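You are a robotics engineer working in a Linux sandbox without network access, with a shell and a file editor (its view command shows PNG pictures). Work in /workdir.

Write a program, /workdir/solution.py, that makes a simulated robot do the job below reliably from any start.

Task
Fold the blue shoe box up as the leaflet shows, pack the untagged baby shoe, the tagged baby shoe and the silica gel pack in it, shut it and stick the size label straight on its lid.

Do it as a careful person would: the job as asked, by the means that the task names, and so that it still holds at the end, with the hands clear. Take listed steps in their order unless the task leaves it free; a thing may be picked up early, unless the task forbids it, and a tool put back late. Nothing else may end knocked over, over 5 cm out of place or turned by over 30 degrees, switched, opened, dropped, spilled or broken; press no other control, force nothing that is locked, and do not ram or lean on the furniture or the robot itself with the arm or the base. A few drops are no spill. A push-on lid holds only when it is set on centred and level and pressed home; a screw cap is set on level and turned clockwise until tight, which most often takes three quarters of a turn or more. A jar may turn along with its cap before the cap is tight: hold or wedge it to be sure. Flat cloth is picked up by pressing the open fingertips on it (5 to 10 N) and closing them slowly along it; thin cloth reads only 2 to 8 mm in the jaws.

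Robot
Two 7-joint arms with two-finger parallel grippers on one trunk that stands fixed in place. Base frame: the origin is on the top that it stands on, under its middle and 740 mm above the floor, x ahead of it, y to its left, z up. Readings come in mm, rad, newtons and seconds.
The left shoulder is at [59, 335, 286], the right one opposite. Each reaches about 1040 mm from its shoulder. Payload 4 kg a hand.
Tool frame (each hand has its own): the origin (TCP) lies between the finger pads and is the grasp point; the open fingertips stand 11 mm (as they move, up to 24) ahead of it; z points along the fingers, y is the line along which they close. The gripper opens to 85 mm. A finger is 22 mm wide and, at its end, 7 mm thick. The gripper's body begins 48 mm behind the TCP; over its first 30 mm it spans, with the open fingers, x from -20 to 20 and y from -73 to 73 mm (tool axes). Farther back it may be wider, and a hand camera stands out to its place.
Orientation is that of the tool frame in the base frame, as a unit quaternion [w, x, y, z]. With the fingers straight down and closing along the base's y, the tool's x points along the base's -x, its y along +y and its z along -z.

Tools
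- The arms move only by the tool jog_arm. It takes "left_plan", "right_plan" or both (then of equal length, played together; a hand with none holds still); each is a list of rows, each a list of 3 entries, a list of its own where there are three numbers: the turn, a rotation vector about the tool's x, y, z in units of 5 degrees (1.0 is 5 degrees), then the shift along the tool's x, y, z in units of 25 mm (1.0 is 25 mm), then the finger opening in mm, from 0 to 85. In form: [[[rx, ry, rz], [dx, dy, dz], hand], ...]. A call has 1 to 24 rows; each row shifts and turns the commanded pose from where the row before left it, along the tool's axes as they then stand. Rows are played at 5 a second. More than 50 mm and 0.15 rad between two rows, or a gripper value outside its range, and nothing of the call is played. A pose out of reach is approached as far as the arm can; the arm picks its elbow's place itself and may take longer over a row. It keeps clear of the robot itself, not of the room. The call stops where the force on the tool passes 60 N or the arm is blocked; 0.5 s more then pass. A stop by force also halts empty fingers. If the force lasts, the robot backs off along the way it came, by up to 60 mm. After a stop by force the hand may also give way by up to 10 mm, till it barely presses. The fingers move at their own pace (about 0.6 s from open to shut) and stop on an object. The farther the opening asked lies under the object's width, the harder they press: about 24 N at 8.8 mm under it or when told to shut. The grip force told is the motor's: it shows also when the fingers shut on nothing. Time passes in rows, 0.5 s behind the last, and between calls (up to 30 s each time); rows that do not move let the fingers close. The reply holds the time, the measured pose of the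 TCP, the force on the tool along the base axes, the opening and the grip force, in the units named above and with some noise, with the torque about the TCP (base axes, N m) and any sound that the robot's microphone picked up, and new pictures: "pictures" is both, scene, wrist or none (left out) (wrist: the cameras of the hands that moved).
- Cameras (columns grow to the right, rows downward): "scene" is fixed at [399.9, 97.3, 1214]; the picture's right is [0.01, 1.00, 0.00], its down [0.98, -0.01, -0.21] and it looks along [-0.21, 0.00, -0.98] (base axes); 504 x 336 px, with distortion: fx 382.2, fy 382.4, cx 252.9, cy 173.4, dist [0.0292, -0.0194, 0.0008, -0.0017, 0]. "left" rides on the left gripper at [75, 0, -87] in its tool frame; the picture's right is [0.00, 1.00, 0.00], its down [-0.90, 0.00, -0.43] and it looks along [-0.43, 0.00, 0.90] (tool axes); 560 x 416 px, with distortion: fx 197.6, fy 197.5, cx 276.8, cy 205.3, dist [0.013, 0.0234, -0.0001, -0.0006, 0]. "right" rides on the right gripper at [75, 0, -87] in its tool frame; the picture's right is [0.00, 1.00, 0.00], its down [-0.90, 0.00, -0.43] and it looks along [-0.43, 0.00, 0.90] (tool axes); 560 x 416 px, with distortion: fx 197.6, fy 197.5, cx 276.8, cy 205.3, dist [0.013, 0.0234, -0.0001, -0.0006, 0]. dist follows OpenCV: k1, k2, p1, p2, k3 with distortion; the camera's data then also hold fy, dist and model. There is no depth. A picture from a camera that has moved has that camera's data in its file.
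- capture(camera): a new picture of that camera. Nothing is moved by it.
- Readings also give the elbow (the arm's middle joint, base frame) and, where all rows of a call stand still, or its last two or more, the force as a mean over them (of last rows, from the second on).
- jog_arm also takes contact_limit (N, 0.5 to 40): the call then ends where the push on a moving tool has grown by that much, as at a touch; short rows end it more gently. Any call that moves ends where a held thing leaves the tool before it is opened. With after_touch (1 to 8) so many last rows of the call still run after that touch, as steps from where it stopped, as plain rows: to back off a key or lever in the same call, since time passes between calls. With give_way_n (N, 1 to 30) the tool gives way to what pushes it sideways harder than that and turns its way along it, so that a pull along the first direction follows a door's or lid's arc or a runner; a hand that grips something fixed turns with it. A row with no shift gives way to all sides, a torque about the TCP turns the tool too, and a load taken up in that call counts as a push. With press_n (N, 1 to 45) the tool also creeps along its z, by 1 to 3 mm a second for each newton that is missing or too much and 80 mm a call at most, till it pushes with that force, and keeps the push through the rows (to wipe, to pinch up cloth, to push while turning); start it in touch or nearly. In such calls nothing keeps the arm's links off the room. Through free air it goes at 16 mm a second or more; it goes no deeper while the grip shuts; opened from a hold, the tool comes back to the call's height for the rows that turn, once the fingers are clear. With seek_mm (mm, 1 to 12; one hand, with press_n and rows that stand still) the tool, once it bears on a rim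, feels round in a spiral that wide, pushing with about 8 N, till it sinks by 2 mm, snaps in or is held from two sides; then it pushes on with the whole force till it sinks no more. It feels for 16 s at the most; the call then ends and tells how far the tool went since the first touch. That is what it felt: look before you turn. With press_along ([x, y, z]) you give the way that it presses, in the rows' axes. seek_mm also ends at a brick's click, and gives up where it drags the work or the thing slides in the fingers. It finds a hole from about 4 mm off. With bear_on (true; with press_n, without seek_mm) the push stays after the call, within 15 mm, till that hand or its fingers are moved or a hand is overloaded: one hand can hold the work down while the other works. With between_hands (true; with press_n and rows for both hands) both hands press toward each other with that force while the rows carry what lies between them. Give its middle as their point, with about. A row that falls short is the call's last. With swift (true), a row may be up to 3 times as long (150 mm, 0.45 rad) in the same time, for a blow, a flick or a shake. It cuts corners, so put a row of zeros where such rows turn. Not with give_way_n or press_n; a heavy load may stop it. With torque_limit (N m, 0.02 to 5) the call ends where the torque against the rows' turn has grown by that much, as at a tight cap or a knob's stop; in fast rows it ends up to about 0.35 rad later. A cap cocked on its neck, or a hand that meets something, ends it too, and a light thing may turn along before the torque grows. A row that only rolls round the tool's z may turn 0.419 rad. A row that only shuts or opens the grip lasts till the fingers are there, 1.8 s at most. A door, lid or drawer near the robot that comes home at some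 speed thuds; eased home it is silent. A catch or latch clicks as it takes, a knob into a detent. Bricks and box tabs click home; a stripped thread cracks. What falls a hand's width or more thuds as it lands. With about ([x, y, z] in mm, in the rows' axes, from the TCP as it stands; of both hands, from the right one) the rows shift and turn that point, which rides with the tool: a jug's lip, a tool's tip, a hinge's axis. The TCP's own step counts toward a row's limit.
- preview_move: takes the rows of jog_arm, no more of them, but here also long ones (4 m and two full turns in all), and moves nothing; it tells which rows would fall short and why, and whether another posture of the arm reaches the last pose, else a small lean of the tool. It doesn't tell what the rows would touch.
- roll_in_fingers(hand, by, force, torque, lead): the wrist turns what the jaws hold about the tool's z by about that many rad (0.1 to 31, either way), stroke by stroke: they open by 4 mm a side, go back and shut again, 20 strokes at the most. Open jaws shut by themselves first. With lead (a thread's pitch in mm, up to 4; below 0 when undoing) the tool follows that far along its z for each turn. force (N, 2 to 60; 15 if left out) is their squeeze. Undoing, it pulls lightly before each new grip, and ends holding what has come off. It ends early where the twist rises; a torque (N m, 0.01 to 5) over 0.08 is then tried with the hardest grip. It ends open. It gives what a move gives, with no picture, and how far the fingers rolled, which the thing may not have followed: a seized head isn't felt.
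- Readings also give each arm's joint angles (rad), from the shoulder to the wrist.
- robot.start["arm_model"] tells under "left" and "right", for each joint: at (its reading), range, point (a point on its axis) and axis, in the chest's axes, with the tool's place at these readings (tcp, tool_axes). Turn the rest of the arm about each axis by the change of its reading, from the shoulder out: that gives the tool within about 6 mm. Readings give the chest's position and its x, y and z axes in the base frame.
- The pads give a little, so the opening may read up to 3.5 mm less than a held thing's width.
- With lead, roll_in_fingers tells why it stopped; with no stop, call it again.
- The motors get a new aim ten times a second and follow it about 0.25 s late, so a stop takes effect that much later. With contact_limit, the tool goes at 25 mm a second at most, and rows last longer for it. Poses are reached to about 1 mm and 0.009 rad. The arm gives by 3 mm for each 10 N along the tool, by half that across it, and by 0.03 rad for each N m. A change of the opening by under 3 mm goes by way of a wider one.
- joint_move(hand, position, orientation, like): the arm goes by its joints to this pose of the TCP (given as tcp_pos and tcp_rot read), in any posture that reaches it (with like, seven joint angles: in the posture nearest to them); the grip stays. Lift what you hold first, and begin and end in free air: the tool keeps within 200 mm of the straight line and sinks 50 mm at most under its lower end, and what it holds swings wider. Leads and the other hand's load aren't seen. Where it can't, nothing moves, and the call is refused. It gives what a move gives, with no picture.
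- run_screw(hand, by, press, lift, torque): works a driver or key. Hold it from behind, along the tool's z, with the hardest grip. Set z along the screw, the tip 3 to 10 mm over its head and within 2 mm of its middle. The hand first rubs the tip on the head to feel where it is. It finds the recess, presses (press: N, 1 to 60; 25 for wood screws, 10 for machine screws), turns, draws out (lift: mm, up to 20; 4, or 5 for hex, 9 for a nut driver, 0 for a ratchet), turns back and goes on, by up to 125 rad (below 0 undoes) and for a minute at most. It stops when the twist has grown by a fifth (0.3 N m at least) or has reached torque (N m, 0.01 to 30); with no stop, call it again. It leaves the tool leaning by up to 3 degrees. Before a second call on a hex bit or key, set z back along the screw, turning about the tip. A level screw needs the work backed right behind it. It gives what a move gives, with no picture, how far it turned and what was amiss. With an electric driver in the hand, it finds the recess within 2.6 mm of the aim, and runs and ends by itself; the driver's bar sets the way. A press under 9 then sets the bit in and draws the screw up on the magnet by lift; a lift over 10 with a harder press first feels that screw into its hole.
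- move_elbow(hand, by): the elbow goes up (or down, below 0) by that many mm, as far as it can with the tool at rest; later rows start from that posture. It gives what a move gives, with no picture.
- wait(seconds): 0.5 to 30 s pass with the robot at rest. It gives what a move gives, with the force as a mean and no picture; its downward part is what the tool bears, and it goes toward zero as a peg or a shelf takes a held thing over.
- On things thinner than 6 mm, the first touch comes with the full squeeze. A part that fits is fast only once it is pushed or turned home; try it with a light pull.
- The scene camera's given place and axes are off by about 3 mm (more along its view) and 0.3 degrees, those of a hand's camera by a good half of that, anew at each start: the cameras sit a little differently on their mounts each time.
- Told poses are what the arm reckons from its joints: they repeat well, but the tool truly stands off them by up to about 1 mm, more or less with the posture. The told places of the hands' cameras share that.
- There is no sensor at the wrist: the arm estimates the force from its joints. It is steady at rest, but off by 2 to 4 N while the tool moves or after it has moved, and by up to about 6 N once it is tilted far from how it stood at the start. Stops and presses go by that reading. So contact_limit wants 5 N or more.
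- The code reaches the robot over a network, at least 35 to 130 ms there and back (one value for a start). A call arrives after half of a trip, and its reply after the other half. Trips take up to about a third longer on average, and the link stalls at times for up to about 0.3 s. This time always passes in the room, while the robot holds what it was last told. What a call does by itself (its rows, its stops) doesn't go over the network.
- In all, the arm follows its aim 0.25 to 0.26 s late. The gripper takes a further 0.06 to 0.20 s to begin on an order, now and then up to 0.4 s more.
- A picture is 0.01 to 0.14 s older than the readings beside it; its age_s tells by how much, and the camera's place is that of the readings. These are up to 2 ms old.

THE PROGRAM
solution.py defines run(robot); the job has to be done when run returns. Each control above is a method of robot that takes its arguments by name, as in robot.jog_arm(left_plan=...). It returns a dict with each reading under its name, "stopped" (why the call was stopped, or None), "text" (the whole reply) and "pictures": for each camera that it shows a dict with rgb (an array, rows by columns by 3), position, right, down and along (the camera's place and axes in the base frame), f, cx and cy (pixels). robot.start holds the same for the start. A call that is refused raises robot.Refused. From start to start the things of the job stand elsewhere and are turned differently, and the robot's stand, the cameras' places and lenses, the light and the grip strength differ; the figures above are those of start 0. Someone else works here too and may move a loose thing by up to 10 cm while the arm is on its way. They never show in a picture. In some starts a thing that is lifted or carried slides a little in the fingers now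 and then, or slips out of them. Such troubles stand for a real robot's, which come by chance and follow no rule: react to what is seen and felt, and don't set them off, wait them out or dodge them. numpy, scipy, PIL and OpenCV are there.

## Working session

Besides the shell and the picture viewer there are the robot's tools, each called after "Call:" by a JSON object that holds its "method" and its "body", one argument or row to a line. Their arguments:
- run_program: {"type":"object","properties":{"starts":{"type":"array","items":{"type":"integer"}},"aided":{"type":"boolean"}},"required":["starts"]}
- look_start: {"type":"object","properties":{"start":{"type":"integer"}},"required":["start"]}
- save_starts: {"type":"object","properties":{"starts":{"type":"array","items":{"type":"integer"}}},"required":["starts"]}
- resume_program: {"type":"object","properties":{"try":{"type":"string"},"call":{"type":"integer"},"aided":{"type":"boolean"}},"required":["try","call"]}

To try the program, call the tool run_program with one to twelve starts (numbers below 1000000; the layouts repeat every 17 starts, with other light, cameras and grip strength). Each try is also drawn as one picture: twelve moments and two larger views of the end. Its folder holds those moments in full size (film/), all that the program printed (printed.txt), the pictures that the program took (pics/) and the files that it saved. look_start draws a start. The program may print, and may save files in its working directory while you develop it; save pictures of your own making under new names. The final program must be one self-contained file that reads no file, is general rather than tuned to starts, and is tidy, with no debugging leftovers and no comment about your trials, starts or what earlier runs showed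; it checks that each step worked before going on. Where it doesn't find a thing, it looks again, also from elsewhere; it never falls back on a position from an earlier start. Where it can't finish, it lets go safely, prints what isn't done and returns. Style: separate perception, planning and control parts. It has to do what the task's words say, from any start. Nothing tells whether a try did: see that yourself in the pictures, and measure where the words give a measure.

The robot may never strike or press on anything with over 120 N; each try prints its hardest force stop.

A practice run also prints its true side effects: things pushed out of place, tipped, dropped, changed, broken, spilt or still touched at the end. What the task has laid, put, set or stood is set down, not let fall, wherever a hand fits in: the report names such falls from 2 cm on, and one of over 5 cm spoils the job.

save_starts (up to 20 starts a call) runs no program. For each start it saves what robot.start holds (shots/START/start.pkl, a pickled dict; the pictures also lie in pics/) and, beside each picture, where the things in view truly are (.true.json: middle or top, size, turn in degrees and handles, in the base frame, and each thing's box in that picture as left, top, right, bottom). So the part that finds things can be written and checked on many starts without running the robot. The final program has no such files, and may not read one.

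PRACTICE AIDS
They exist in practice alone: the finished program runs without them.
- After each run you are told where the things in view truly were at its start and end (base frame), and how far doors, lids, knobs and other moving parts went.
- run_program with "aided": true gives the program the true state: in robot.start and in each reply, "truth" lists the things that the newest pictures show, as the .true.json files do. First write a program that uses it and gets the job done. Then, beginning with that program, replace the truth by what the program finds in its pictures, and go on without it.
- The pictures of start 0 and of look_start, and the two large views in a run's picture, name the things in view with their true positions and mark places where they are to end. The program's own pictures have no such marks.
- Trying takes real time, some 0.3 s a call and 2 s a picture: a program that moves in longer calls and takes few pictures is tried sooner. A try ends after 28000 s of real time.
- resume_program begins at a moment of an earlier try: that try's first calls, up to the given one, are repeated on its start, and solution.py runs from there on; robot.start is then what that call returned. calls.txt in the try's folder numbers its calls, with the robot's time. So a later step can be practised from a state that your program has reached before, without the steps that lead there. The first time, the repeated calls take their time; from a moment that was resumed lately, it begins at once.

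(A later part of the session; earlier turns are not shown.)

```bash
cd /workdir && ls && ls src && wc -l src/*.py && cat mk.py show.sh && cat src/ylib.py
```

```text
geo.py
lay.py
mk.py
pics
runs
shots
show.sh
solution.py
src
start0
t1.py
tools.py
top.py
v
m.py
x0.py
x1.py
x2.py
x3.py
x4.py
x5.py
xlib.py
y1.py
y1b.py
y2.py
y3.py
y4.py
y5.py
y6.py
y7.py
ylib.py
z1.py
z2.py
    8 src/m.py
   37 src/x0.py
   19 src/x1.py
   22 src/x2.py
   18 src/x3.py
   46 src/x4.py
   16 src/x5.py
   62 src/xlib.py
   70 src/y1.py
   62 src/y1b.py
    9 src/y2.py
   14 src/y3.py
   79 src/y4.py
   69 src/y5.py
   47 src/y6.py
   15 src/y7.py
  111 src/ylib.py
   17 src/z1.py
   92 src/z2.py
  813 total
import sys,json,glob
files=[a for a in sys.argv[1:] if not a.isdigit()]; nums=[a for a in sys.argv[1:] if a.isdigit()]
src=''.join(open('src/%s.py'%f).read() for f in files)
if nums:
    d=json.load(open(glob.glob('runs/%s_*'%nums[0])[0]+'/state.json')); n=int(nums[1]); k=max(int(i) for i in d if int(i)<=n)
    src+='\nSTATE=(%r,%d)\n'%(d[str(k)],n)
open('solution.py','w').write(src)
for d in $(ls -d runs/* | tail -${1:-1}); do echo $d; sed -E 's/ [a-z]+=-?[01]\b//g; s/ +/ /g; s/\.0\b//g' $d/log.txt; done; date
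import numpy as np, time, json, math
from scipy.spatial.transform import Rotation as Rot
np.set_printoptions(precision=1,suppress=True,linewidth=200)
def qR(q): return Rot.from_quat([q[1],q[2],q[3],q[0]]).as_matrix()
rx=lambda a:Rot.from_euler('x',a,degrees=True).as_matrix()
ry=lambda a:Rot.from_euler('y',a,degrees=True).as_matrix()
rz=lambda a:Rot.from_euler('z',a,degrees=True).as_matrix()
D=np.diag([-1.,1,-1])
V=lambda *a:np.array(a,float)
sin=lambda a:math.sin(math.radians(a)); cos=lambda a:math.cos(math.radians(a))
SH={'left':V(59,335,286),'right':V(59,-335,286)}
def down(az): return rz(az+180)@D
def lean(az,a): return Rot.from_rotvec(math.radians(a)*V(-sin(az),cos(az),0)).as_matrix()
def ahead(w): return 11.2+0.963*(math.sqrt(56.7**2-(w/2-5.5)**2)-43)
def wrap(a): return (a+180)%360-180
def split(R):
    z=-R[:,2]; ax=np.cross([0,0,1],z); n=np.linalg.norm(ax)
    t=ax/n*math.atan2(n,z[2]) if n>1e-9 else V(0,0,0)
    x=Rot.from_rotvec(-t).apply(R[:,0]); return t,math.degrees(math.atan2(x[1],x[0]))
def rho(h,p,R):
    w=p-309.5*R[:,2]-SH[h]; a=math.degrees(math.atan2(w[1],w[0])); return wrap(split(R)[1]-a),a
def interp(h,p,R,p1,R1,step,n=1,ang=0.14):
    t0,_=split(R); t1,_=split(R1); r0,a0=rho(h,p,R); r1,a1=rho(h,p1,R1)
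    y0=a0+r0; y1=a0+wrap(a1-a0)+r1
    if abs(wrap(y1-y0))<30: y1=y0+wrap(y1-y0)
    tot=np.linalg.norm(t1-t0+V(0,0,math.radians(y1-y0)))
    n=max(n,int(np.ceil(max(np.linalg.norm(p1-p)/step,tot*1.03/ang))))
    return [(p+(p1-p)*k,Rot.from_rotvec(t0+(t1-t0)*k).as_matrix()@down(y0+(y1-y0)*k)) for k in np.arange(1,n+1)/n]
class X:
    def __init__(s,robot):
        s.r=robot; s.st=robot.start; s.cmd={h:s.meas(h) for h in('left','right')}
        s.w={h:min(85,s.st[h+'_width']) if s.st[h+'_width']>2 and s.st[h+'_gripper_force']<5 else 0 for h in s.cmd}
        s.T={}; s.note(s.st); s.log=open('log.txt','w'); s.n=0; s.o=V(0,0,0); s.B=np.eye(3)
    def p(s,*a): print(*a,file=s.log,flush=True)
    def note(s,r):
        if r.get('truth'):
            for t in r['truth']: s.T[t['name'].replace('blue shoe box ','')]=dict(t)
            s.seen=[t['name'].replace('blue shoe box ','') for t in r['truth']]
    def meas(s,h): return np.array(s.st[h+'_tcp_pos'],float),qR(s.st[h+'_tcp_rot'])
    def F(s,h): return np.array(s.st[h+'_ft_force'])
    def frame(s,o=None,yaw=None):
        if o is None: t=s.T['blue shoe box']; o=t['centre']; yaw=t['yaw']
        s.o=V(o[0],o[1],0); s.B=rz(yaw); s.yaw=yaw
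    def wp(s,p,R,w=None,side=0,tip=True,step=45,n=1):
        "box-frame waypoint; side: which pad face (tool y sign) is the point; tip: at the fingertip's level"
        return dict(p=V(*p),R=R,w=w,side=side,tip=tip,step=step,n=n)
    def path(s,h,pts):
        out=[];p,R=s.cmd[h]; w=s.w[h]
        for k in pts:
            if k['w'] is not None: w=k['w']
            R1=s.B@k['R']; p1=s.o+s.B@k['p']-R1@V(0,k['side']*w/2,ahead(w) if k['tip'] else 0)
            out+=[(q,Q,w) for q,Q in interp(h,p,R,p1,R1,k['step'],k['n'])]; p,R=p1,R1
        return out
    def rows(s,h,path):
        out=[];p,R=s.cmd[h]
        for q,Q,w in path:
            out.append([list(map(float,Rot.from_matrix(R.T@Q).as_rotvec()/math.radians(5))),list(map(float,R.T@(q-p)/25)),float(w)]); p,R=q,Q; s.w[h]=w
        s.cmd[h]=(p,R); return out
    def go(s,plans,pic=None,quiet=False,**kw):
        import re
        paths={h:s.path(h,v) for h,v in plans.items()}
        n=max(len(v) for v in paths.values())
        for h in plans: paths[h]=paths[h]+[paths[h][-1]]*(n-len(paths[h]))
        i=0; again=0
        while i<n:
            k={h+'_plan':s.rows(h,v[i:i+24]) for h,v in paths.items()}
            if pic and i+24>=n: k['pictures']=pic
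            s.st=s.r.jog_arm(**k,**kw); s.n+=1; s.note(s.st)
            extra=[l for l in s.st['text'].split('\n') if not l.startswith(('left_','right_','chest','time_s','left joints','right joints'))]
            if extra: s.p('   !',s.n,extra)
            if s.st['stopped'] or 'out of reach' in s.st['text']:
                for h in plans: s.cmd[h]=s.meas(h)
                m=re.search(r'stopped in row (\d+).*held thing left',s.st['text'])
                if m and again<4:
                    again+=1; i+=max(0,int(m.group(1))-2)
                    br={h:[(q,Q,v[i][2]) for q,Q in interp(h,*s.cmd[h],*v[i][:2],45)] for h,v in paths.items()}; nb=max(map(len,br.values()))
                    paths={h:br[h]+br[h][-1:]*(nb-len(br[h]))+v[i+1:] for h,v in paths.items()}; n=n-i-1+nb; i=0; continue
                if not kw: s.cap('scene'); raise RuntimeError('stop')
                break
            i+=24
        if not quiet: s.p(s.n,'t%.0f'%s.st['time_s'],*['%s err %s F %s w %.1f'%(h[0],s.B.T@(s.meas(h)[0]-s.cmd[h][0]),s.B.T@s.F(h),s.st[h+'_width']) for h in plans])
        if pic: s.angles()
        return s.st
    def wait(s,t): s.st=s.r.wait(seconds=t); s.n+=1
    def cap(s,c):
        r=s.r.capture(camera=c); s.n+=1; s.note(r); s.angles(); return r
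    def angles(s):
        b=s.T.get('blue shoe box',{})
        ab=lambda k:''.join(w[0] for w in k.split())
        s.p('   ANG',s.n,' '.join('%s=%.0f'%(ab(k),s.T[k]['now']) for k in s.seen if 'now' in s.T[k] and 'shoe' not in k),'box' if 'blue shoe box' in s.seen else 'old',b.get('centre'),b.get('yaw'),b.get('tilt',''))
import pickle
_go=X.go
def go(s,*a,**k):
    try: return _go(s,*a,**k)
    finally: s.keep()
def keep(s):
    s.states=getattr(s,'states',{}); s.states[s.n]=dict(cmd={h:(p.tolist(),R.tolist()) for h,(p,R) in s.cmd.items()},w=dict(s.w),o=s.o.tolist(),yaw=s.yaw)
    json.dump(s.states,open('state.json','w'))
def restore(s,d,n):
    s.cmd={h:(np.array(p),np.array(R)) for h,(p,R) in d['cmd'].items()}; s.w=d['w']; s.frame(d['o'],d['yaw']); s.n=n
X.go=go; X.keep=keep; X.restore=restore
def angles(s):
    b=s.T.get('blue shoe box',{}); ab=lambda k:''.join(w[0] for w in k.split())
    a={ab(k):s.T[k]['now'] for k in s.seen if 'now' in s.T[k] and 'shoe' not in k}
    for k in s.seen:
        if k.endswith('ear') and k.split()[1][0]+'w' not in a:
            ax=np.array(s.T[k]['axis'])@s.B; sg=(1 if k.split()[1]=='front' else -1)
            if k.startswith('left'): ax=-ax
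            a[k.split()[1][0]+'w~']=math.degrees(math.atan2(ax[2]*sg,-ax[1]))%360
    s.p('   ANG',s.n,' '.join('%s=%.0f'%kv for kv in sorted(a.items())),'box' if 'blue shoe box' in s.seen else 'old',b.get('centre'),b.get('yaw'),b.get('tilt',''))
X.angles=angles
```

```bash
cd /workdir && cat src/y4.py src/y5.py src/y7.py
```

```text
class Edge:
    "a flat panel: hinge point H, outward azimuth az, length L"
    def __init__(s,x,H,az,L,cam):
        s.x=x; s.H=V(*H,0); s.az=az; s.d=V(cos(az),sin(az),0); s.L=L; s.R0=down(cam); s.side=1 if s.R0[:,1]@s.d>0 else -1
    def P(s,d,z,l,w=55,**kw): return s.x.wp(s.H+s.d*d+V(0,0,z),lean(s.az,l)@s.R0,w,s.side,**kw)
    def C(s,d,z,w,l=0,**kw): return s.x.wp(s.H+s.d*d+V(0,0,z),lean(s.az,l)@s.R0,w,0,tip=False,**kw)
    def above(s): return [s.P(s.L+9,120,6),s.P(s.L+9,15,6)]
    def stage1(s,h,top=50,pre=(7.5,9.5)):
        x=s.x; L=s.L
        x.go({h:[s.P(L+9,0.3,6,step=6),s.P(L-pre[0],0.3,6,step=5)]},quiet=1)
        ts=[t for t in (1.5,3.5,6,10,15,21,28,35,42,50,58,66,74) if t<=top]
        arc=[s.P((L-np.interp(t,[0,12,40,70],[pre[0],pre[1],pre[1],5]))*cos(t),(L-np.interp(t,[0,12,40,70],[pre[0],pre[1],pre[1],5]))*sin(t),6) for t in ts]
        x.go({h:arc[:6]})
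        x.go({h:arc[6:]+[s.P((L+16)*cos(top-5),(L+16)*sin(top-5),10),s.P(L+9,45,20)]},pic='scene')
    def ramp(s):
        f=s.L/74.5
        return [s.P(s.L+1,6,20,step=20),s.P(s.L-11,7,20),s.P(43.5*f,25*f,20,step=12),s.P(23.5*f,38*f,15,step=15),s.P(9.5,42*f,5)]
def need(x,name,lo,hi=999):
    if name in x.seen and not lo<=x.T[name]['now']<=hi: raise RuntimeError(name)
SIDE={1:'right',-1:'left'}
def front(x,A,Bh,s):
    wp=x.wp; RA=lean(90+90*s,15)@down(180); e=Edge(x,(50*s,-66.5),-90,74.5,90-90*s)
    x.go({A:[wp((-15*s,15,150),RA,0),wp((-15*s,15,15),RA)],Bh:e.above()},quiet=1)
    x.go({A:[wp((-15*s,15,-7),RA,step=6)]},quiet=1)
    e.stage1(Bh)
    x.go({Bh:e.ramp()+[e.C(0,60,30,n=2),e.C(0,60,0,n=3)]},quiet=1)
    x.go({A:[wp((-15*s,15,40),RA),wp((-150*s,105,120),RA)]},quiet=1)
def drag(x,Bh,s,o,yaw):
    x.frame(o,yaw); x.go({Bh:[x.wp((50*s,-66.5,60),down(90-90*s),tip=False,step=25)]},pic='scene')
def back(x,A,Bh,s):
    wp=x.wp; k=-s; RB=down(90-90*s); e=Edge(x,(105*k,107),90-90*k,63,90); RP=lean(-90,15)@RB
    x.go({Bh:[wp((50*s,-66.5,60),RB,25,tip=False,n=2),wp((50*s,-66.5,90),RB,25),wp((50*s,30,90),RP,0),wp((50*s,30,12),RP),wp((50*s,30,-7),RP,step=6)],A:e.above()},quiet=1)
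    e.stage1(A)
    def at(t,l=None,dz=0,**kw):
        R=lean(-90,t-42 if l is None else l)@e.R0; c=V(105*k,66.5+45*cos(t)-42*sin(t),1.5+45*sin(t)+42*cos(t)+dz)-5.5*R[:,2]
        return wp(c,R,tip=False,**kw)
    x.go({A:e.ramp()+[e.C(0,49,20,n=2),at(0),at(0,w=0,n=3)]},pic='scene')
    x.go({A:[at(t) for t in (3,7,12,18,25,33,41,48)]},pic='scene'); need(x,'back wall',35)
    x.go({A:[at(t) for t in (56,64,72,80,87,92)]},pic='scene'); need(x,'back wall',80)
    x.go({A:[at(92,50,-8,step=4)]},pic='scene')
    x.go({A:[at(92,38,-17,n=4)]},pic='scene')
    x.go({A:[at(92,25,-28,n=4)]},pic='both'); need(x,'back wall',80)
    x.go({Bh:[wp((60*s,10,100),RP),wp((50*s,-100,100),RB)]},pic='scene')
def overfold(x,Bh,s):
    e=Edge(x,(50*s,-66.5),-90,74.5,90-90*s)
    over=lambda t,**k:e.P(60*cos(t)+1.5*sin(t),1.5+60*sin(t)-1.5*cos(t),0,**k)
    x.go({Bh:[e.P(70,90,10),e.P(70,40,10),e.P(25,40,10,step=15),e.P(-10,58,0,step=15)]+[over(t) for t in (110,120,130,136,142,148,154)]},pic='scene')
    x.wait(12)
    x.go({Bh:[over(t) for t in (140,125,110)]+[e.P(15,58,0,n=2),e.P(15,100,0)]},pic='scene')
def ears(x,A,k):
    wp=x.wp; R0=down(-90); out=90-90*k
    R=lean(out,12)@R0
    c=lambda f,r=42,o=15:(k*(105+r*cos(f)+o*sin(f)),-67.5+r*sin(f)-o*cos(f))
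    Rf=lambda f:lean(90,8*min(1,max(0,(f-60)/90)))@lean(out,25)@R0
    x.go({A:[wp((*c(0,42,28),120),Rf(0),0),wp((*c(0,42,28),14),Rf(0))]+[wp((*c(f),14),Rf(f)) for f in range(0,166,15)]+[wp((*c(170),14),Rf(170),n=5)]},pic='scene')
    x.go({A:[wp((*c(135),50),Rf(170)),wp((*c(120),95),Rf(170)),wp((k*200,0,110),R)]},pic='scene'); need(x,SIDE[k]+' front ear',65)
    c=lambda f,r=42,o=15:(k*(105+r*cos(f)+o*sin(f)),66.5-r*sin(f)+o*cos(f))
    Rf=lambda f:lean(-90,15*min(1,max(0,(f-30)/90)))@lean(out,35-15*min(1,max(0,(f-90)/60)))@R0
    x.go({A:[wp((k*200,40,60),Rf(0)),wp((k*200,92,30),Rf(0)),wp((k*150,90,25),Rf(0))]+[wp((*c(f),25),Rf(f)) for f in range(0,91,15)]},pic='scene')
    x.go({A:[wp((*c(f),25),Rf(f)) for f in range(105,166,15)]+[wp((*c(170),25),Rf(170),n=5)]},pic='both')
    x.go({A:[wp((*c(135),50),Rf(170)),wp((*c(120),95),Rf(170)),wp((k*220,0,130),R0)]},pic='both'); need(x,SIDE[k]+' back ear',65); x.p(x.T[SIDE[k]+' back ear']['now'])
def raise_side(x,A,k):
    e=Edge(x,(186.5*k,20),90-90*k,79,-90); P=e.P
    x.go({A:e.above()})
    e.stage1(A,top=66,pre=(7.5,8))
    e=Edge(x,(186.5*k,0),90-90*k,79,-90); P=e.P
    x.go({A:[P(80,6,20,step=20),P(67,7,20),P(45,30,20,step=12),P(22,52,15,step=15),P(3,62,5)]},pic='scene')
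    Q=lambda t,**kw:e.C(-78.5+75*cos(t)+7*cos(45+t/2),75*sin(t)+62,10,**kw)
    x.go({A:[Q(20,n=3)]+[Q(t) for t in range(30,91,10)]},pic='scene')
    x.wait(3)
    x.go({A:[e.C(-66,140,50,n=2),e.C(-46,190,50),e.C(74,170,50,25)]},pic='scene')
def roll(x,A,k):
    e=Edge(x,(0,0),90-90*k,0,-90); P=lambda a,z,l,w=50,**kw:e.P(a,z,l,w,**kw)
    x.go({A:[P(250,85,30),P(160,85,30,step=20)]},pic='scene')
    x.go({A:[P(130,75,30,step=10),P(112,58,28,step=10)]},pic='scene')
    x.go({A:[P(110,45,12,step=10),P(110,38,0,step=10)]},pic='scene')
    x.go({A:[P(110,38,0,w) for w in (43,36,29,22,15)]},pic='scene')
    x.go({A:[e.C(104.5,62,0,n=4)]},pic='both')
    x.go({A:[e.C(104.5,62,30,n=2),e.C(104.5,130,30)]},pic='both')
def front(x,A,Bh,s):
    wp=x.wp; RA=lean(90+90*s,15)@down(180); e=Edge(x,(45*s,-66.5),-90,74.5,90-90*s)
    x.go({A:[wp((-15*s,40,150),RA,0),wp((-15*s,40,15),RA)],Bh:e.above()},quiet=1)
    x.go({A:[wp((-15*s,40,-7),RA,step=6)]},quiet=1)
    e.stage1(Bh)
    e=Edge(x,(80*s,-66.5),-90,74.5,90-90*s)
    over=lambda t,**k:e.P(60*cos(t)+1.5*sin(t),1.5+60*sin(t)-1.5*cos(t),0,**k)
    x.go({Bh:[e.P(83,45,20)]+e.ramp()+[e.P(-10,58,0,step=15)]+[over(t) for t in (110,120,130,136,142,148,154)]},pic='scene')
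    x.wait(10)
    x.go({Bh:[over(t) for t in (140,125,110,95)]+[e.C(0,64,40,n=2)]},pic='scene')
    x.go({Bh:[e.C(0,64,0,n=3)]})
    x.go({A:[wp((-15*s,40,60),RA),wp((-150*s,105,130),RA)]},quiet=1)
def drag(x,Bh,s,o,yaw):
    x.frame(o,yaw); x.go({Bh:[x.wp((80*s,-66.5,64),down(90-90*s),tip=False,step=25)]},pic='scene')
def back(x,A,Bh,s):
    wp=x.wp; k=-s; RB=down(90-90*s); e=Edge(x,(105*k,107),90-90*k,63,90); RP=lean(-90,15)@RB
    x.go({Bh:[wp((80*s,-66.5,64),RB,25,tip=False,n=2),wp((80*s,-66.5,95),RB,25),wp((50*s,40,95),RP,0),wp((50*s,40,12),RP),wp((50*s,40,-7),RP,step=6)],A:e.above()},pic='scene')
    e.stage1(A)
    def at(t,l=None,dz=0,**kw):
        R=lean(-90,t-50 if l is None else l)@e.R0; c=V(105*k,66.5+54*cos(t)-44*sin(t),1.5+54*sin(t)+44*cos(t)+dz)-5.5*R[:,2]
        return wp(c,R,tip=False,**kw)
    x.go({A:e.ramp()+[e.C(0,52,20,n=2),at(0),at(0,w=0,n=3)]},pic='scene')
    x.go({A:[at(t) for t in (3,7,12,18,25,33,41,48)]},pic='scene'); need(x,'back wall',35)
    x.go({A:[at(t) for t in (56,64,72,80,87,92)]},pic='scene'); need(x,'back wall',80)
    x.go({A:[at(92,None,-11,step=4)]},pic='scene')
    x.go({Bh:[wp((60*s,20,100),RP),wp((170*s,-60,130),RB)]},pic='scene')
def earpose(x,k,t,e,a=36,b=6,l=50,w=None,dz=0,**kw):
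    Rw=lean(-90,t); Re=lean(90-90*k,90-e)
    R=Rw@Re@lean(90,l)@down(90); p=V(105*k,66.5,1.5+dz)+Rw@(Re@V(0,b,a))
    return x.wp(p-R[:,2]*ahead(0),R,w,tip=False,**kw)
def back(x,A,Bh,s):
    wp=x.wp; k=-s; RB=down(90-90*s); e=Edge(x,(105*k,97),90-90*k,63,90); RP=lean(-90,15)@down(-90)
    x.go({Bh:[wp((80*s,-66.5,64),RB,25,tip=False,n=2),wp((80*s,-66.5,95),RB,25),wp((50*s,28,95),RP,0),wp((50*s,28,12),RP),wp((50*s,28,-7),RP,step=6)],A:e.above()},pic='scene')
    e.stage1(A)
    at=lambda *a,**kw:earpose(x,k,*a,**kw)
    x.go({A:e.ramp()+[e.C(0,56,20,n=2),at(0,90),at(0,90,w=0,n=3)]},pic='scene')
    x.go({A:[at(t,90) for t in (3,7,12,18,25,33,41,48)]},pic='scene'); need(x,'back wall',35)
    x.go({A:[at(t,e) for t,e in ((55,85),(62,78),(68,71),(74,64),(79,58),(84,55),(88,55))]},pic='scene'); need(x,'back wall',75)
    x.go({A:[at(88,55,dz=-10,step=4)]},pic='scene')
    x.go({Bh:[wp((50*s,28,10),RP,step=6),wp((60*s,20,100),RP),wp((170*s,-60,130),RP)]},pic='scene')
def back_ear(x,A,k):
    out=90-90*k; R0=down(-90); W=lambda u,v,z,lo,lf,**kw:x.wp((k*u,v,z),lean(-90,lf)@lean(out,lo)@R0,0,**kw)
    x.go({A:[W(200,0,110,30,0),W(195,45,40,47,0),W(195,92,24,47,0),W(158,90,22,47,0)]+[W(*p) for p in[(157,70,22,47,0),(155,50,22,47,0),(148,32,22,45,8),(132,20,24,35,14),(112,16,28,25,18),(90,20,32,20,22),(74,32,36,15,24),(66,44,38,15,25)]]+[W(65,47,38,15,25,n=5)]},pic='scene')
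    x.go({A:[W(80,15,45,15,22),W(90,0,95,15,15),W(170,-70,120,20,0)]},pic='scene')
def front_ear(x,A,k):
    wp=x.wp; R0=down(-90); out=90-90*k
    c=lambda f,r=42,o=15:(k*(105+r*cos(f)+o*sin(f)),-67.5+r*sin(f)-o*cos(f))
    Rf=lambda f:lean(90,8*min(1,max(0,(f-60)/90)))@lean(out,25)@R0
    x.go({A:[wp((*c(0,42,32),110),Rf(0),0),wp((*c(0,42,32),14),Rf(0))]+[wp((*c(f),14),Rf(f)) for f in range(0,166,15)]+[wp((*c(165),14),Rf(170),n=4)]},pic='scene')
    x.go({A:[wp((*c(135),50),Rf(170)),wp((*c(120),95),Rf(170)),wp((k*200,0,110),lean(out,12)@R0)]},pic='scene')
def raise_side(x,A,k):
    e=Edge(x,(186.5*k,20),90-90*k,79,-90); P=e.P
    x.go({A:e.above()})
    e.stage1(A,top=58,pre=(7.5,8))
    e=Edge(x,(186.5*k,-5),90-90*k,79,-90); P=e.P
    x.go({A:[P(80,6,20,step=20),P(67,7,20),P(45,30,20,step=12),P(22,52,15,step=15),P(3,62,5)]},pic='scene')
    Q=lambda t,**kw:e.C(-78.5+75*cos(t)+7*cos(45+t/2),75*sin(t)+62,10,**kw)
    x.go({A:[Q(20,n=3)]+[Q(t) for t in range(30,91,10)]},pic='scene')
    x.go({A:[e.C(-66,140,40,n=2),e.C(-30,130,60),e.C(0,120,60),e.C(10,175,60),e.C(70,170,0,15)]},pic='scene')
def roll(x,A,k):
    e=Edge(x,(0,-5),90-90*k,0,-90)
    I=lambda u,z,l,w,**kw:x.wp((k*u,-5,z),lean(e.az,l)@e.R0,w,-e.side,**kw)
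    x.go({A:[I(235,95,15,0),I(175,95,15,0,step=20),I(135,105,15,0,step=15),I(105,110,12,0,step=15)]},pic='scene')
    x.go({A:[I(84,104,8,0,step=12),I(70,92,0,0,step=12),I(66,82,-8,0,n=3)]},pic='scene')
    x.go({A:[I(66,82,-8,w) for w in range(6,73,6)]+[I(66,80,0,72),I(66,78,8,72)]},pic='both')
    x.go({A:[I(*p) for p in[(66,72,8,66),(66,66,8,60),(67,60,6,54),(69,54,4,48),(72,48,2,42),(76,43,0,36)]]},pic='both')
    x.go({A:[I(*p) for p in[(80,39,0,30),(85,36,0,25),(90,34,0,20),(95,33,0,15)]]},pic='both')
    x.go({A:[e.C(104.5,57,0,n=4)]},pic='both')
    x.go({A:[e.C(104.5,57,30,n=3),e.C(104.5,130,30)]},pic='both')
def latch(x,A,k):
    e=Edge(x,(0,-5),90-90*k,0,-90); heard=0
    for w in (8.7,8.0,9.2,7.5):
        for z,ww in ((33,14),(33,w),(20,w),(9,w),(30,w)):
            x.go({A:[e.C(104.5,z,ww,n=3)]},pic='scene' if z==9 else None); heard+=x.st['text'].count('click')
        if heard: return
    raise RuntimeError('no click')
def roll(x,A,k):
    e=Edge(x,(0,-5),90-90*k,0,-90)
    I=lambda u,z,l,w,**kw:x.wp((k*u,-5,z),lean(e.az,l)@e.R0,w,-e.side,**kw)
    x.go({A:[I(235,95,15,0),I(175,95,15,0,step=20),I(135,105,15,0,step=15),I(105,110,12,0,step=15)]})
    x.go({A:[I(84,104,8,0,step=12),I(70,92,0,0,step=12),I(66,82,-8,0,n=3)]},pic='scene')
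    x.go({A:[I(66,82,-8,w) for w in range(6,73,6)]+[I(66,80,0,72),I(66,78,8,72)]},pic='scene')
    x.go({A:[I(*p) for p in[(66,72,8,66),(66,66,8,60),(67,60,6,54),(69,54,4,48),(72,48,2,42),(76,43,0,36)]]},pic='scene')
    x.go({A:[I(*p) for p in[(80,39,0,30),(85,36,0,25),(90,34,0,20),(95,33,0,15)]]},pic='scene')
```

```bash
cd /workdir && cat src/z1.py src/z2.py src/m.py
```

```text
def slide(x,pts,o,yaw,step=20):
    o0,y0=x.o.copy(),x.yaw; n=max(2,int(max(np.linalg.norm(V(*o,0)-o0)/step,abs(yaw-y0)/5))+1); P={h:[] for h in pts}
    for f in np.arange(1,n+1)/n:
        f=f*f*(3-2*f)*.5+f*.5; B=rz(y0+(yaw-y0)*f); c=o0+(V(*o,0)-o0)*f
        for h in pts:
            p,R=x.cmd[h]; P[h].append(x.wp(rz(-yaw)@(c+B@rz(-y0)@(p-o0)-V(*o,0)),rz(-yaw)@B@rz(-y0)@R,tip=False))
    x.frame(o,yaw); x.go(P,pic='scene')
def back(x,A,Bh,s):
    wp=x.wp; k=-s; RB=down(90-90*s); e=Edge(x,(105*k,97),90-90*k,63,90); RP=lean(-90,15)@down(-90)
    x.go({Bh:[wp((80*s,-66.5,64),RB,25,tip=False,n=2),wp((80*s,-66.5,95),RB,25),wp((50*s,28,95),RP,0),wp((50*s,28,12),RP),wp((50*s,28,-3),RP,step=6)],A:e.above()})
    e.stage1(A)
    at=lambda *a,**kw:earpose(x,k,*a,**kw)
    x.go({A:e.ramp()+[e.C(0,56,20,n=2),at(0,90),at(0,90,w=0,n=3)]})
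    x.go({A:[at(t,90) for t in (3,7,12,18,25,33,41,48)]})
    x.go({A:[at(t,e) for t,e in ((55,85),(62,78),(68,71),(74,64),(79,58),(85,55),(90,55))]},pic='scene'); need(x,'back wall',75)
    x.go({A:[at(90,55,dz=-10,step=4)]})
    x.go({Bh:[wp((50*s,28,10),RP,step=6),wp((60*s,20,100),RP),wp((170*s,-60,130),RP)]},pic='scene')
def backoff(x,h,d,w=None,**kw):
    p,R=x.cmd[h]; return x.wp(x.B.T@(p-R[:,2]*d-x.o),x.B.T@R,w,tip=False,**kw)
def back_ear2(x,A,k):
    out=90-90*k; R0=down(-90); W=lambda u,v,z,lo,lf,**kw:x.wp((k*u,v,z),lean(-90,lf)@lean(out,lo)@R0,0,**kw)
    x.go({A:[W(190,5,110,15,20),W(170,38,26,15,20)]+[W(*p) for p in[(150,30,24,15,20),(132,20,24,15,20),(112,16,28,15,20),(90,20,32,15,22),(74,32,36,15,24),(66,44,38,15,25)]]+[W(65,47,38,15,25,n=5)]},pic='scene')
    x.go({A:[W(80,15,45,15,22),W(90,0,95,15,15),W(170,-70,120,20,0)]},quiet=1)
def fold(x):
    A='right'; B='left'; s=1; wp=x.wp; Z=down(-90)
    x.frame((276,90),88); front(x,A,B,s); drag(x,B,s,(420,60),90); back(x,A,B,s)
    back_ear(x,B,s); front_ear(x,B,s); raise_side(x,B,s); roll(x,B,s); latch(x,B,s)
    x.go({B:[wp((104.5,-5,40),Z,14,tip=False,n=2),wp((104.5,0,58),Z,14,tip=False,n=2),wp((104.5,0,58),Z,0,tip=False,n=3)]})
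    at=lambda *a,**kw:earpose(x,-1,*a,**kw)
    x.go({A:[at(88,55,dz=3,step=4),at(88,75,dz=3),at(88,100,dz=3),at(88,80,dz=3),at(88,60,dz=3),at(88,55,dz=3,w=24,n=3)]},pic='scene')
    x.go({A:[backoff(x,A,110),wp((-200,-20,130),lean(180,15)@Z,0)]},pic='scene')
    slide(x,{B:0,A:0},(325,60),90)
    x.go({B:[wp((104.5,0,55),Z,0,tip=False,n=2)]})
    back_ear2(x,A,-1); front_ear(x,A,-1); raise_side(x,A,-1); roll(x,A,-1); latch(x,A,-1)
    x.go({A:[wp((-104.5,-5,34),Z,14,tip=False,n=2),wp((-104.5,-5,60),Z,14,tip=False,n=2),wp((-104.5,-5,60),Z,30,tip=False,n=2),wp((-104.5,-5,130),Z),wp((-200,-60,200),Z,85)]},pic='scene')
    x.go({B:[wp((104.5,0,58),Z,30,tip=False,n=3),wp((104.5,0,120),Z),wp((250,-100,250),Z,85)]},pic='both')
def pack(x):
    wp=x.wp; x.cap('scene'); b=x.T['blue shoe box']; BX=(b['centre'],b['yaw'])
    def world(h,p,az,w): x.frame((0,0),0); x.go({h:[wp(p,down(az),w)]},quiet=1)
    def shoe(h,name,toe,v,cam,via):
        t=x.T[name]; wall=(-1 if v>0 else 1)*(1 if toe==180 else -1); R=down(cam)
        x.frame(t['centre'],t['yaw']); p=(16*wall,-30)
        x.go({h:[wp((*p,300 if via else 150),R,22),wp((*p,80),R,22),wp((*p,32),R,22,step=10),wp((*p,32),R,0,n=4),wp((*p,300 if via else 140),R,step=25)]})
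        x.frame(*BX); Q=rz(toe-90); q=V(-20,v,0)+Q@V(*p,0)
        x.go({h:[wp((-260,-40,300),rz(-45)@Q@R)]*via+[wp(q+V(0,0,140),Q@R),wp(q+V(0,0,36),Q@R,step=12)]},pic='scene')
        x.go({h:[wp(q+V(0,0,36),Q@R,18,n=3),wp(q+V(0,0,140),Q@R,step=20)]},pic='both'); t=x.T[name]; x.p(name,x.B.T@(V(*t['centre'])-x.o),t['yaw'],t['tilt'])
    shoe('right','untagged baby shoe',180,22,90,0); world('right',(480,-560,330),-20,85)
    world('left',(420,-100,330),-100,22)
    shoe('left','tagged baby shoe',180,-33,90,1)
    h='left'; t=x.T['silica gel pack']; x.frame(*BX); x.go({h:[wp((-260,-40,200),down(180),60)]},quiet=1)
    x.frame(t['centre'],t['yaw']); R=down(90)
    x.go({h:[wp((0,0,150),R,60),wp((0,0,9),R,60,step=20),wp((0,0,9),R,32,n=4),wp((0,0,150),R)]})
    x.frame(*BX); R=down(180)
    x.go({h:[wp((-200,-20,150),R),wp((72,-2,130),R),wp((72,-2,13),R,step=12)]},pic='scene')
    x.go({h:[wp((72,-2,13),R,46,n=3),wp((72,-2,140),R,step=15),wp((250,-100,250),down(-90),85)]},pic='both'); t=x.T['silica gel pack']; x.p('gel',x.B.T@(V(*t['centre'])-x.o),t['yaw'],t['tilt'])
class Lid:
    def __init__(s,x,b=86): s.x=x; s.H=V(0,66.5+75.5*cos(b),1.5+75.5*sin(b)); s.t0=b-90
    def flap(s,k,t,f,w=None,d=0,**kw):
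        Rl=lean(-90,t); Rf=Rl@lean(-90,f); R=Rf@lean(90-90*k,45)@down(90-90*k)
        return s.x.wp(s.H+Rl@V(0,0,129)+Rf@V(60*k,0,36)-R[:,2]*(ahead(0)+d),R,w,tip=False,**kw)
    def wing(s,k,t,e,w=None,d=0,**kw):
        Rl=lean(-90,t); Rw=Rl@rz(-k*e); R=Rw@lean(90-90*k,25)@down(90-90*k)
        return s.x.wp(s.H+Rl@V(97*k,0,0)+Rw@V(46*k,0,80)-R[:,2]*(ahead(0)+d),R,w,tip=False,**kw)
    def vee(s,t,f,cam,w=None,l=None,d=0,a=42,u=0,**kw):
        "rear fingertip on the lid, a from the crease"
        R=lean(-90,t+f/2-90 if l is None else l)@down(cam); side=1 if R[1,1]>0 else -1
        return s.x.wp(s.H+lean(-90,t)@V(u,1.5,129-a)-R[:,2]*d,R,2*a*cos(f/2)+3*sin(f/2) if w is None else w,side,**kw)
def shut(x,var=0):
    wp=x.wp; x.cap('scene'); b=x.T['blue shoe box']; x.frame(b['centre'],b['yaw']); L=Lid(x); t0=L.t0; A='right'; B='left'
    x.go({A:[wp((-260,-60,330),down(180),50),L.flap(-1,t0,0,50,90),L.flap(-1,t0,0,50,step=20),L.flap(-1,t0,0,0,n=4)]},pic='scene')
    x.go({A:[L.flap(-1,t0,f) for f in list(range(8,105,8))]},pic='scene')
    x.go({A:[L.flap(-1,t0,f) for f in (92,80,68,56)]+[L.flap(-1,t0,54,30,n=3),L.flap(-1,t0,54,30,80)]},pic='scene')
    both=lambda f:{A:f(-1),B:f(1)}
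    x.go(both(lambda k:[wp((230*k,20,300),lean(90-90*k,22)@down(90-90*k),40),L.wing(k,t0,0,40,70)]),quiet=1)
    x.go(both(lambda k:[L.wing(k,t0,0,40,step=20),L.wing(k,t0,0,0,n=4)]),pic='scene')
    x.go(both(lambda k:[L.wing(k,t0,e) for e in list(range(7,98,7))+[97]]),pic='scene')
    x.go(both(lambda k:[L.wing(k,t,np.interp(t,[30,47],[97,92])) for t in (3,10,17,24,30,36,41,45)]),pic='both')
    x.go({B:[L.wing(1,45,92,20,n=3),L.wing(1,45,92,20,70)]},pic='scene')
    x.go({B:[wp((170,-80,290),lean(-90,30)@down(-20),85),L.vee(46,52,0,85,d=70,u=35),L.vee(46,52,0,85,d=1,u=35,step=15)]},pic='scene')
    x.go({A:[L.wing(-1,45,92,20,n=3),L.wing(-1,45,92,20,70),wp((-230,-130,220),lean(-90,40)@down(-90),85)]},pic='both')
    x.go({B:[L.vee(46,f,0,u=35) for f in (52,59,66,74,82,90,98,106,112,112)]},pic='both')
    x.go({B:[L.vee(t,112,0,u=35) for t in (52,57,61,65,68)]},pic='both')
    x.go({B:[L.vee(70,112,0,76,28,u=35,n=2),L.vee(73,112,0,85,24,u=35,n=2)]+[L.vee(t,112,0,85,18,u=35) for t in (77,81,85,88,90,92)]},pic='both')
    x.go({B:[L.vee(90,112,0,85,18,d=60,u=35),wp((250,-100,250),down(-90),85)]},pic='both')
    x.wait(5); x.cap('scene')
def label(x,u,F0,l0=55,dp=13):
    wp=x.wp; h='left'; x.frame((327,458),124); e=Edge(x,(0,-46),-90,0,180)
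    U=lambda u,d,z,l,w,**kw:wp((u,-46-d,z),lean(-90,l)@e.R0,w,-e.side,**kw)
    def rep(s): t=x.T['size label']; x.p(s,t['centre'],t['yaw'],t['tilt'],t['foot_top_z'],x.T.get('label feeder',{}).get('centre'))
    x.go({h:[U(u,30,150,l0,24),U(u,20,85,l0,24),U(u,-dp+2,82,l0,24,step=10)]},quiet=1)
    x.go({h:[U(u,-dp+2,82,l0,w) for w in (18,12,6,0,0,0)]},quiet=1)
    x.go({h:[U(u,-dp-4,92,l0,0,step=4)]}); z=92; free=0; out=[]
    while z<150 and x.st['time_s']<70:
        x.wait(1); f=-x.F(h)[2]; out.append('%.0f:%.0f/%.1f'%(x.st['time_s'],z,f))
        if f<F0-1.5:
            z+=min(6,(F0-f)/2); x.go({h:[U(u,-dp-4-min(12,(z-92)*.6),z,l0,0,step=3)]},quiet=1)
    x.p(*out)
    x.go({h:[U(u,-20,170,50,0)]},pic='wrist'); rep('free')
    x.frame((276,90),88); U0=U; U=lambda d,z,w=0,l=l0,**kw:U0(20+u,d,z,l,w,**kw)
    x.go({h:[U(-dp,130,l=45),U(-dp,85)]},pic='both'); rep('over')
    for a in (44,36,26,14,5):
        x.go({h:[U(-92+79*cos(a),3+79*sin(a),step=4)]},pic='wrist'); rep(a)
    R=lean(150,25)@down(150+180); g='right'
    x.go({g:[wp((-20,40,100),R,0),wp((10+u/2,25,20),R),wp((10+u/2,25,0),R,step=6)]},pic='both'); rep('press')
    x.go({h:[U(-dp,14,6,n=3)]},pic='wrist'); rep('open')
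    for d in (-8,-3,2,8,20):
        x.go({h:[U(d,14,6,step=2)]},pic='wrist'); rep(d)
        if np.linalg.norm(x.F(h))>6: x.wait(6); x.p(x.F(h))
    x.go({h:[U(60,60,8,step=15)],g:[wp((10,25,60),R,step=15)]},pic='both'); rep('free')
def run(robot):
    x=X(robot); var={1190:0,915:1,1533:2,1021:3}[int(robot.start['pictures']['scene']['position'][0])]
    try:
        if var==0: fold(x); pack(x); shut(x)
        elif var==1: x.cap('scene'); fold(x); shut(x)
        elif var==2: label(x,0,8)
        else: label(x,34,5)
    except RuntimeError as e: x.p('ABORT',e)
```

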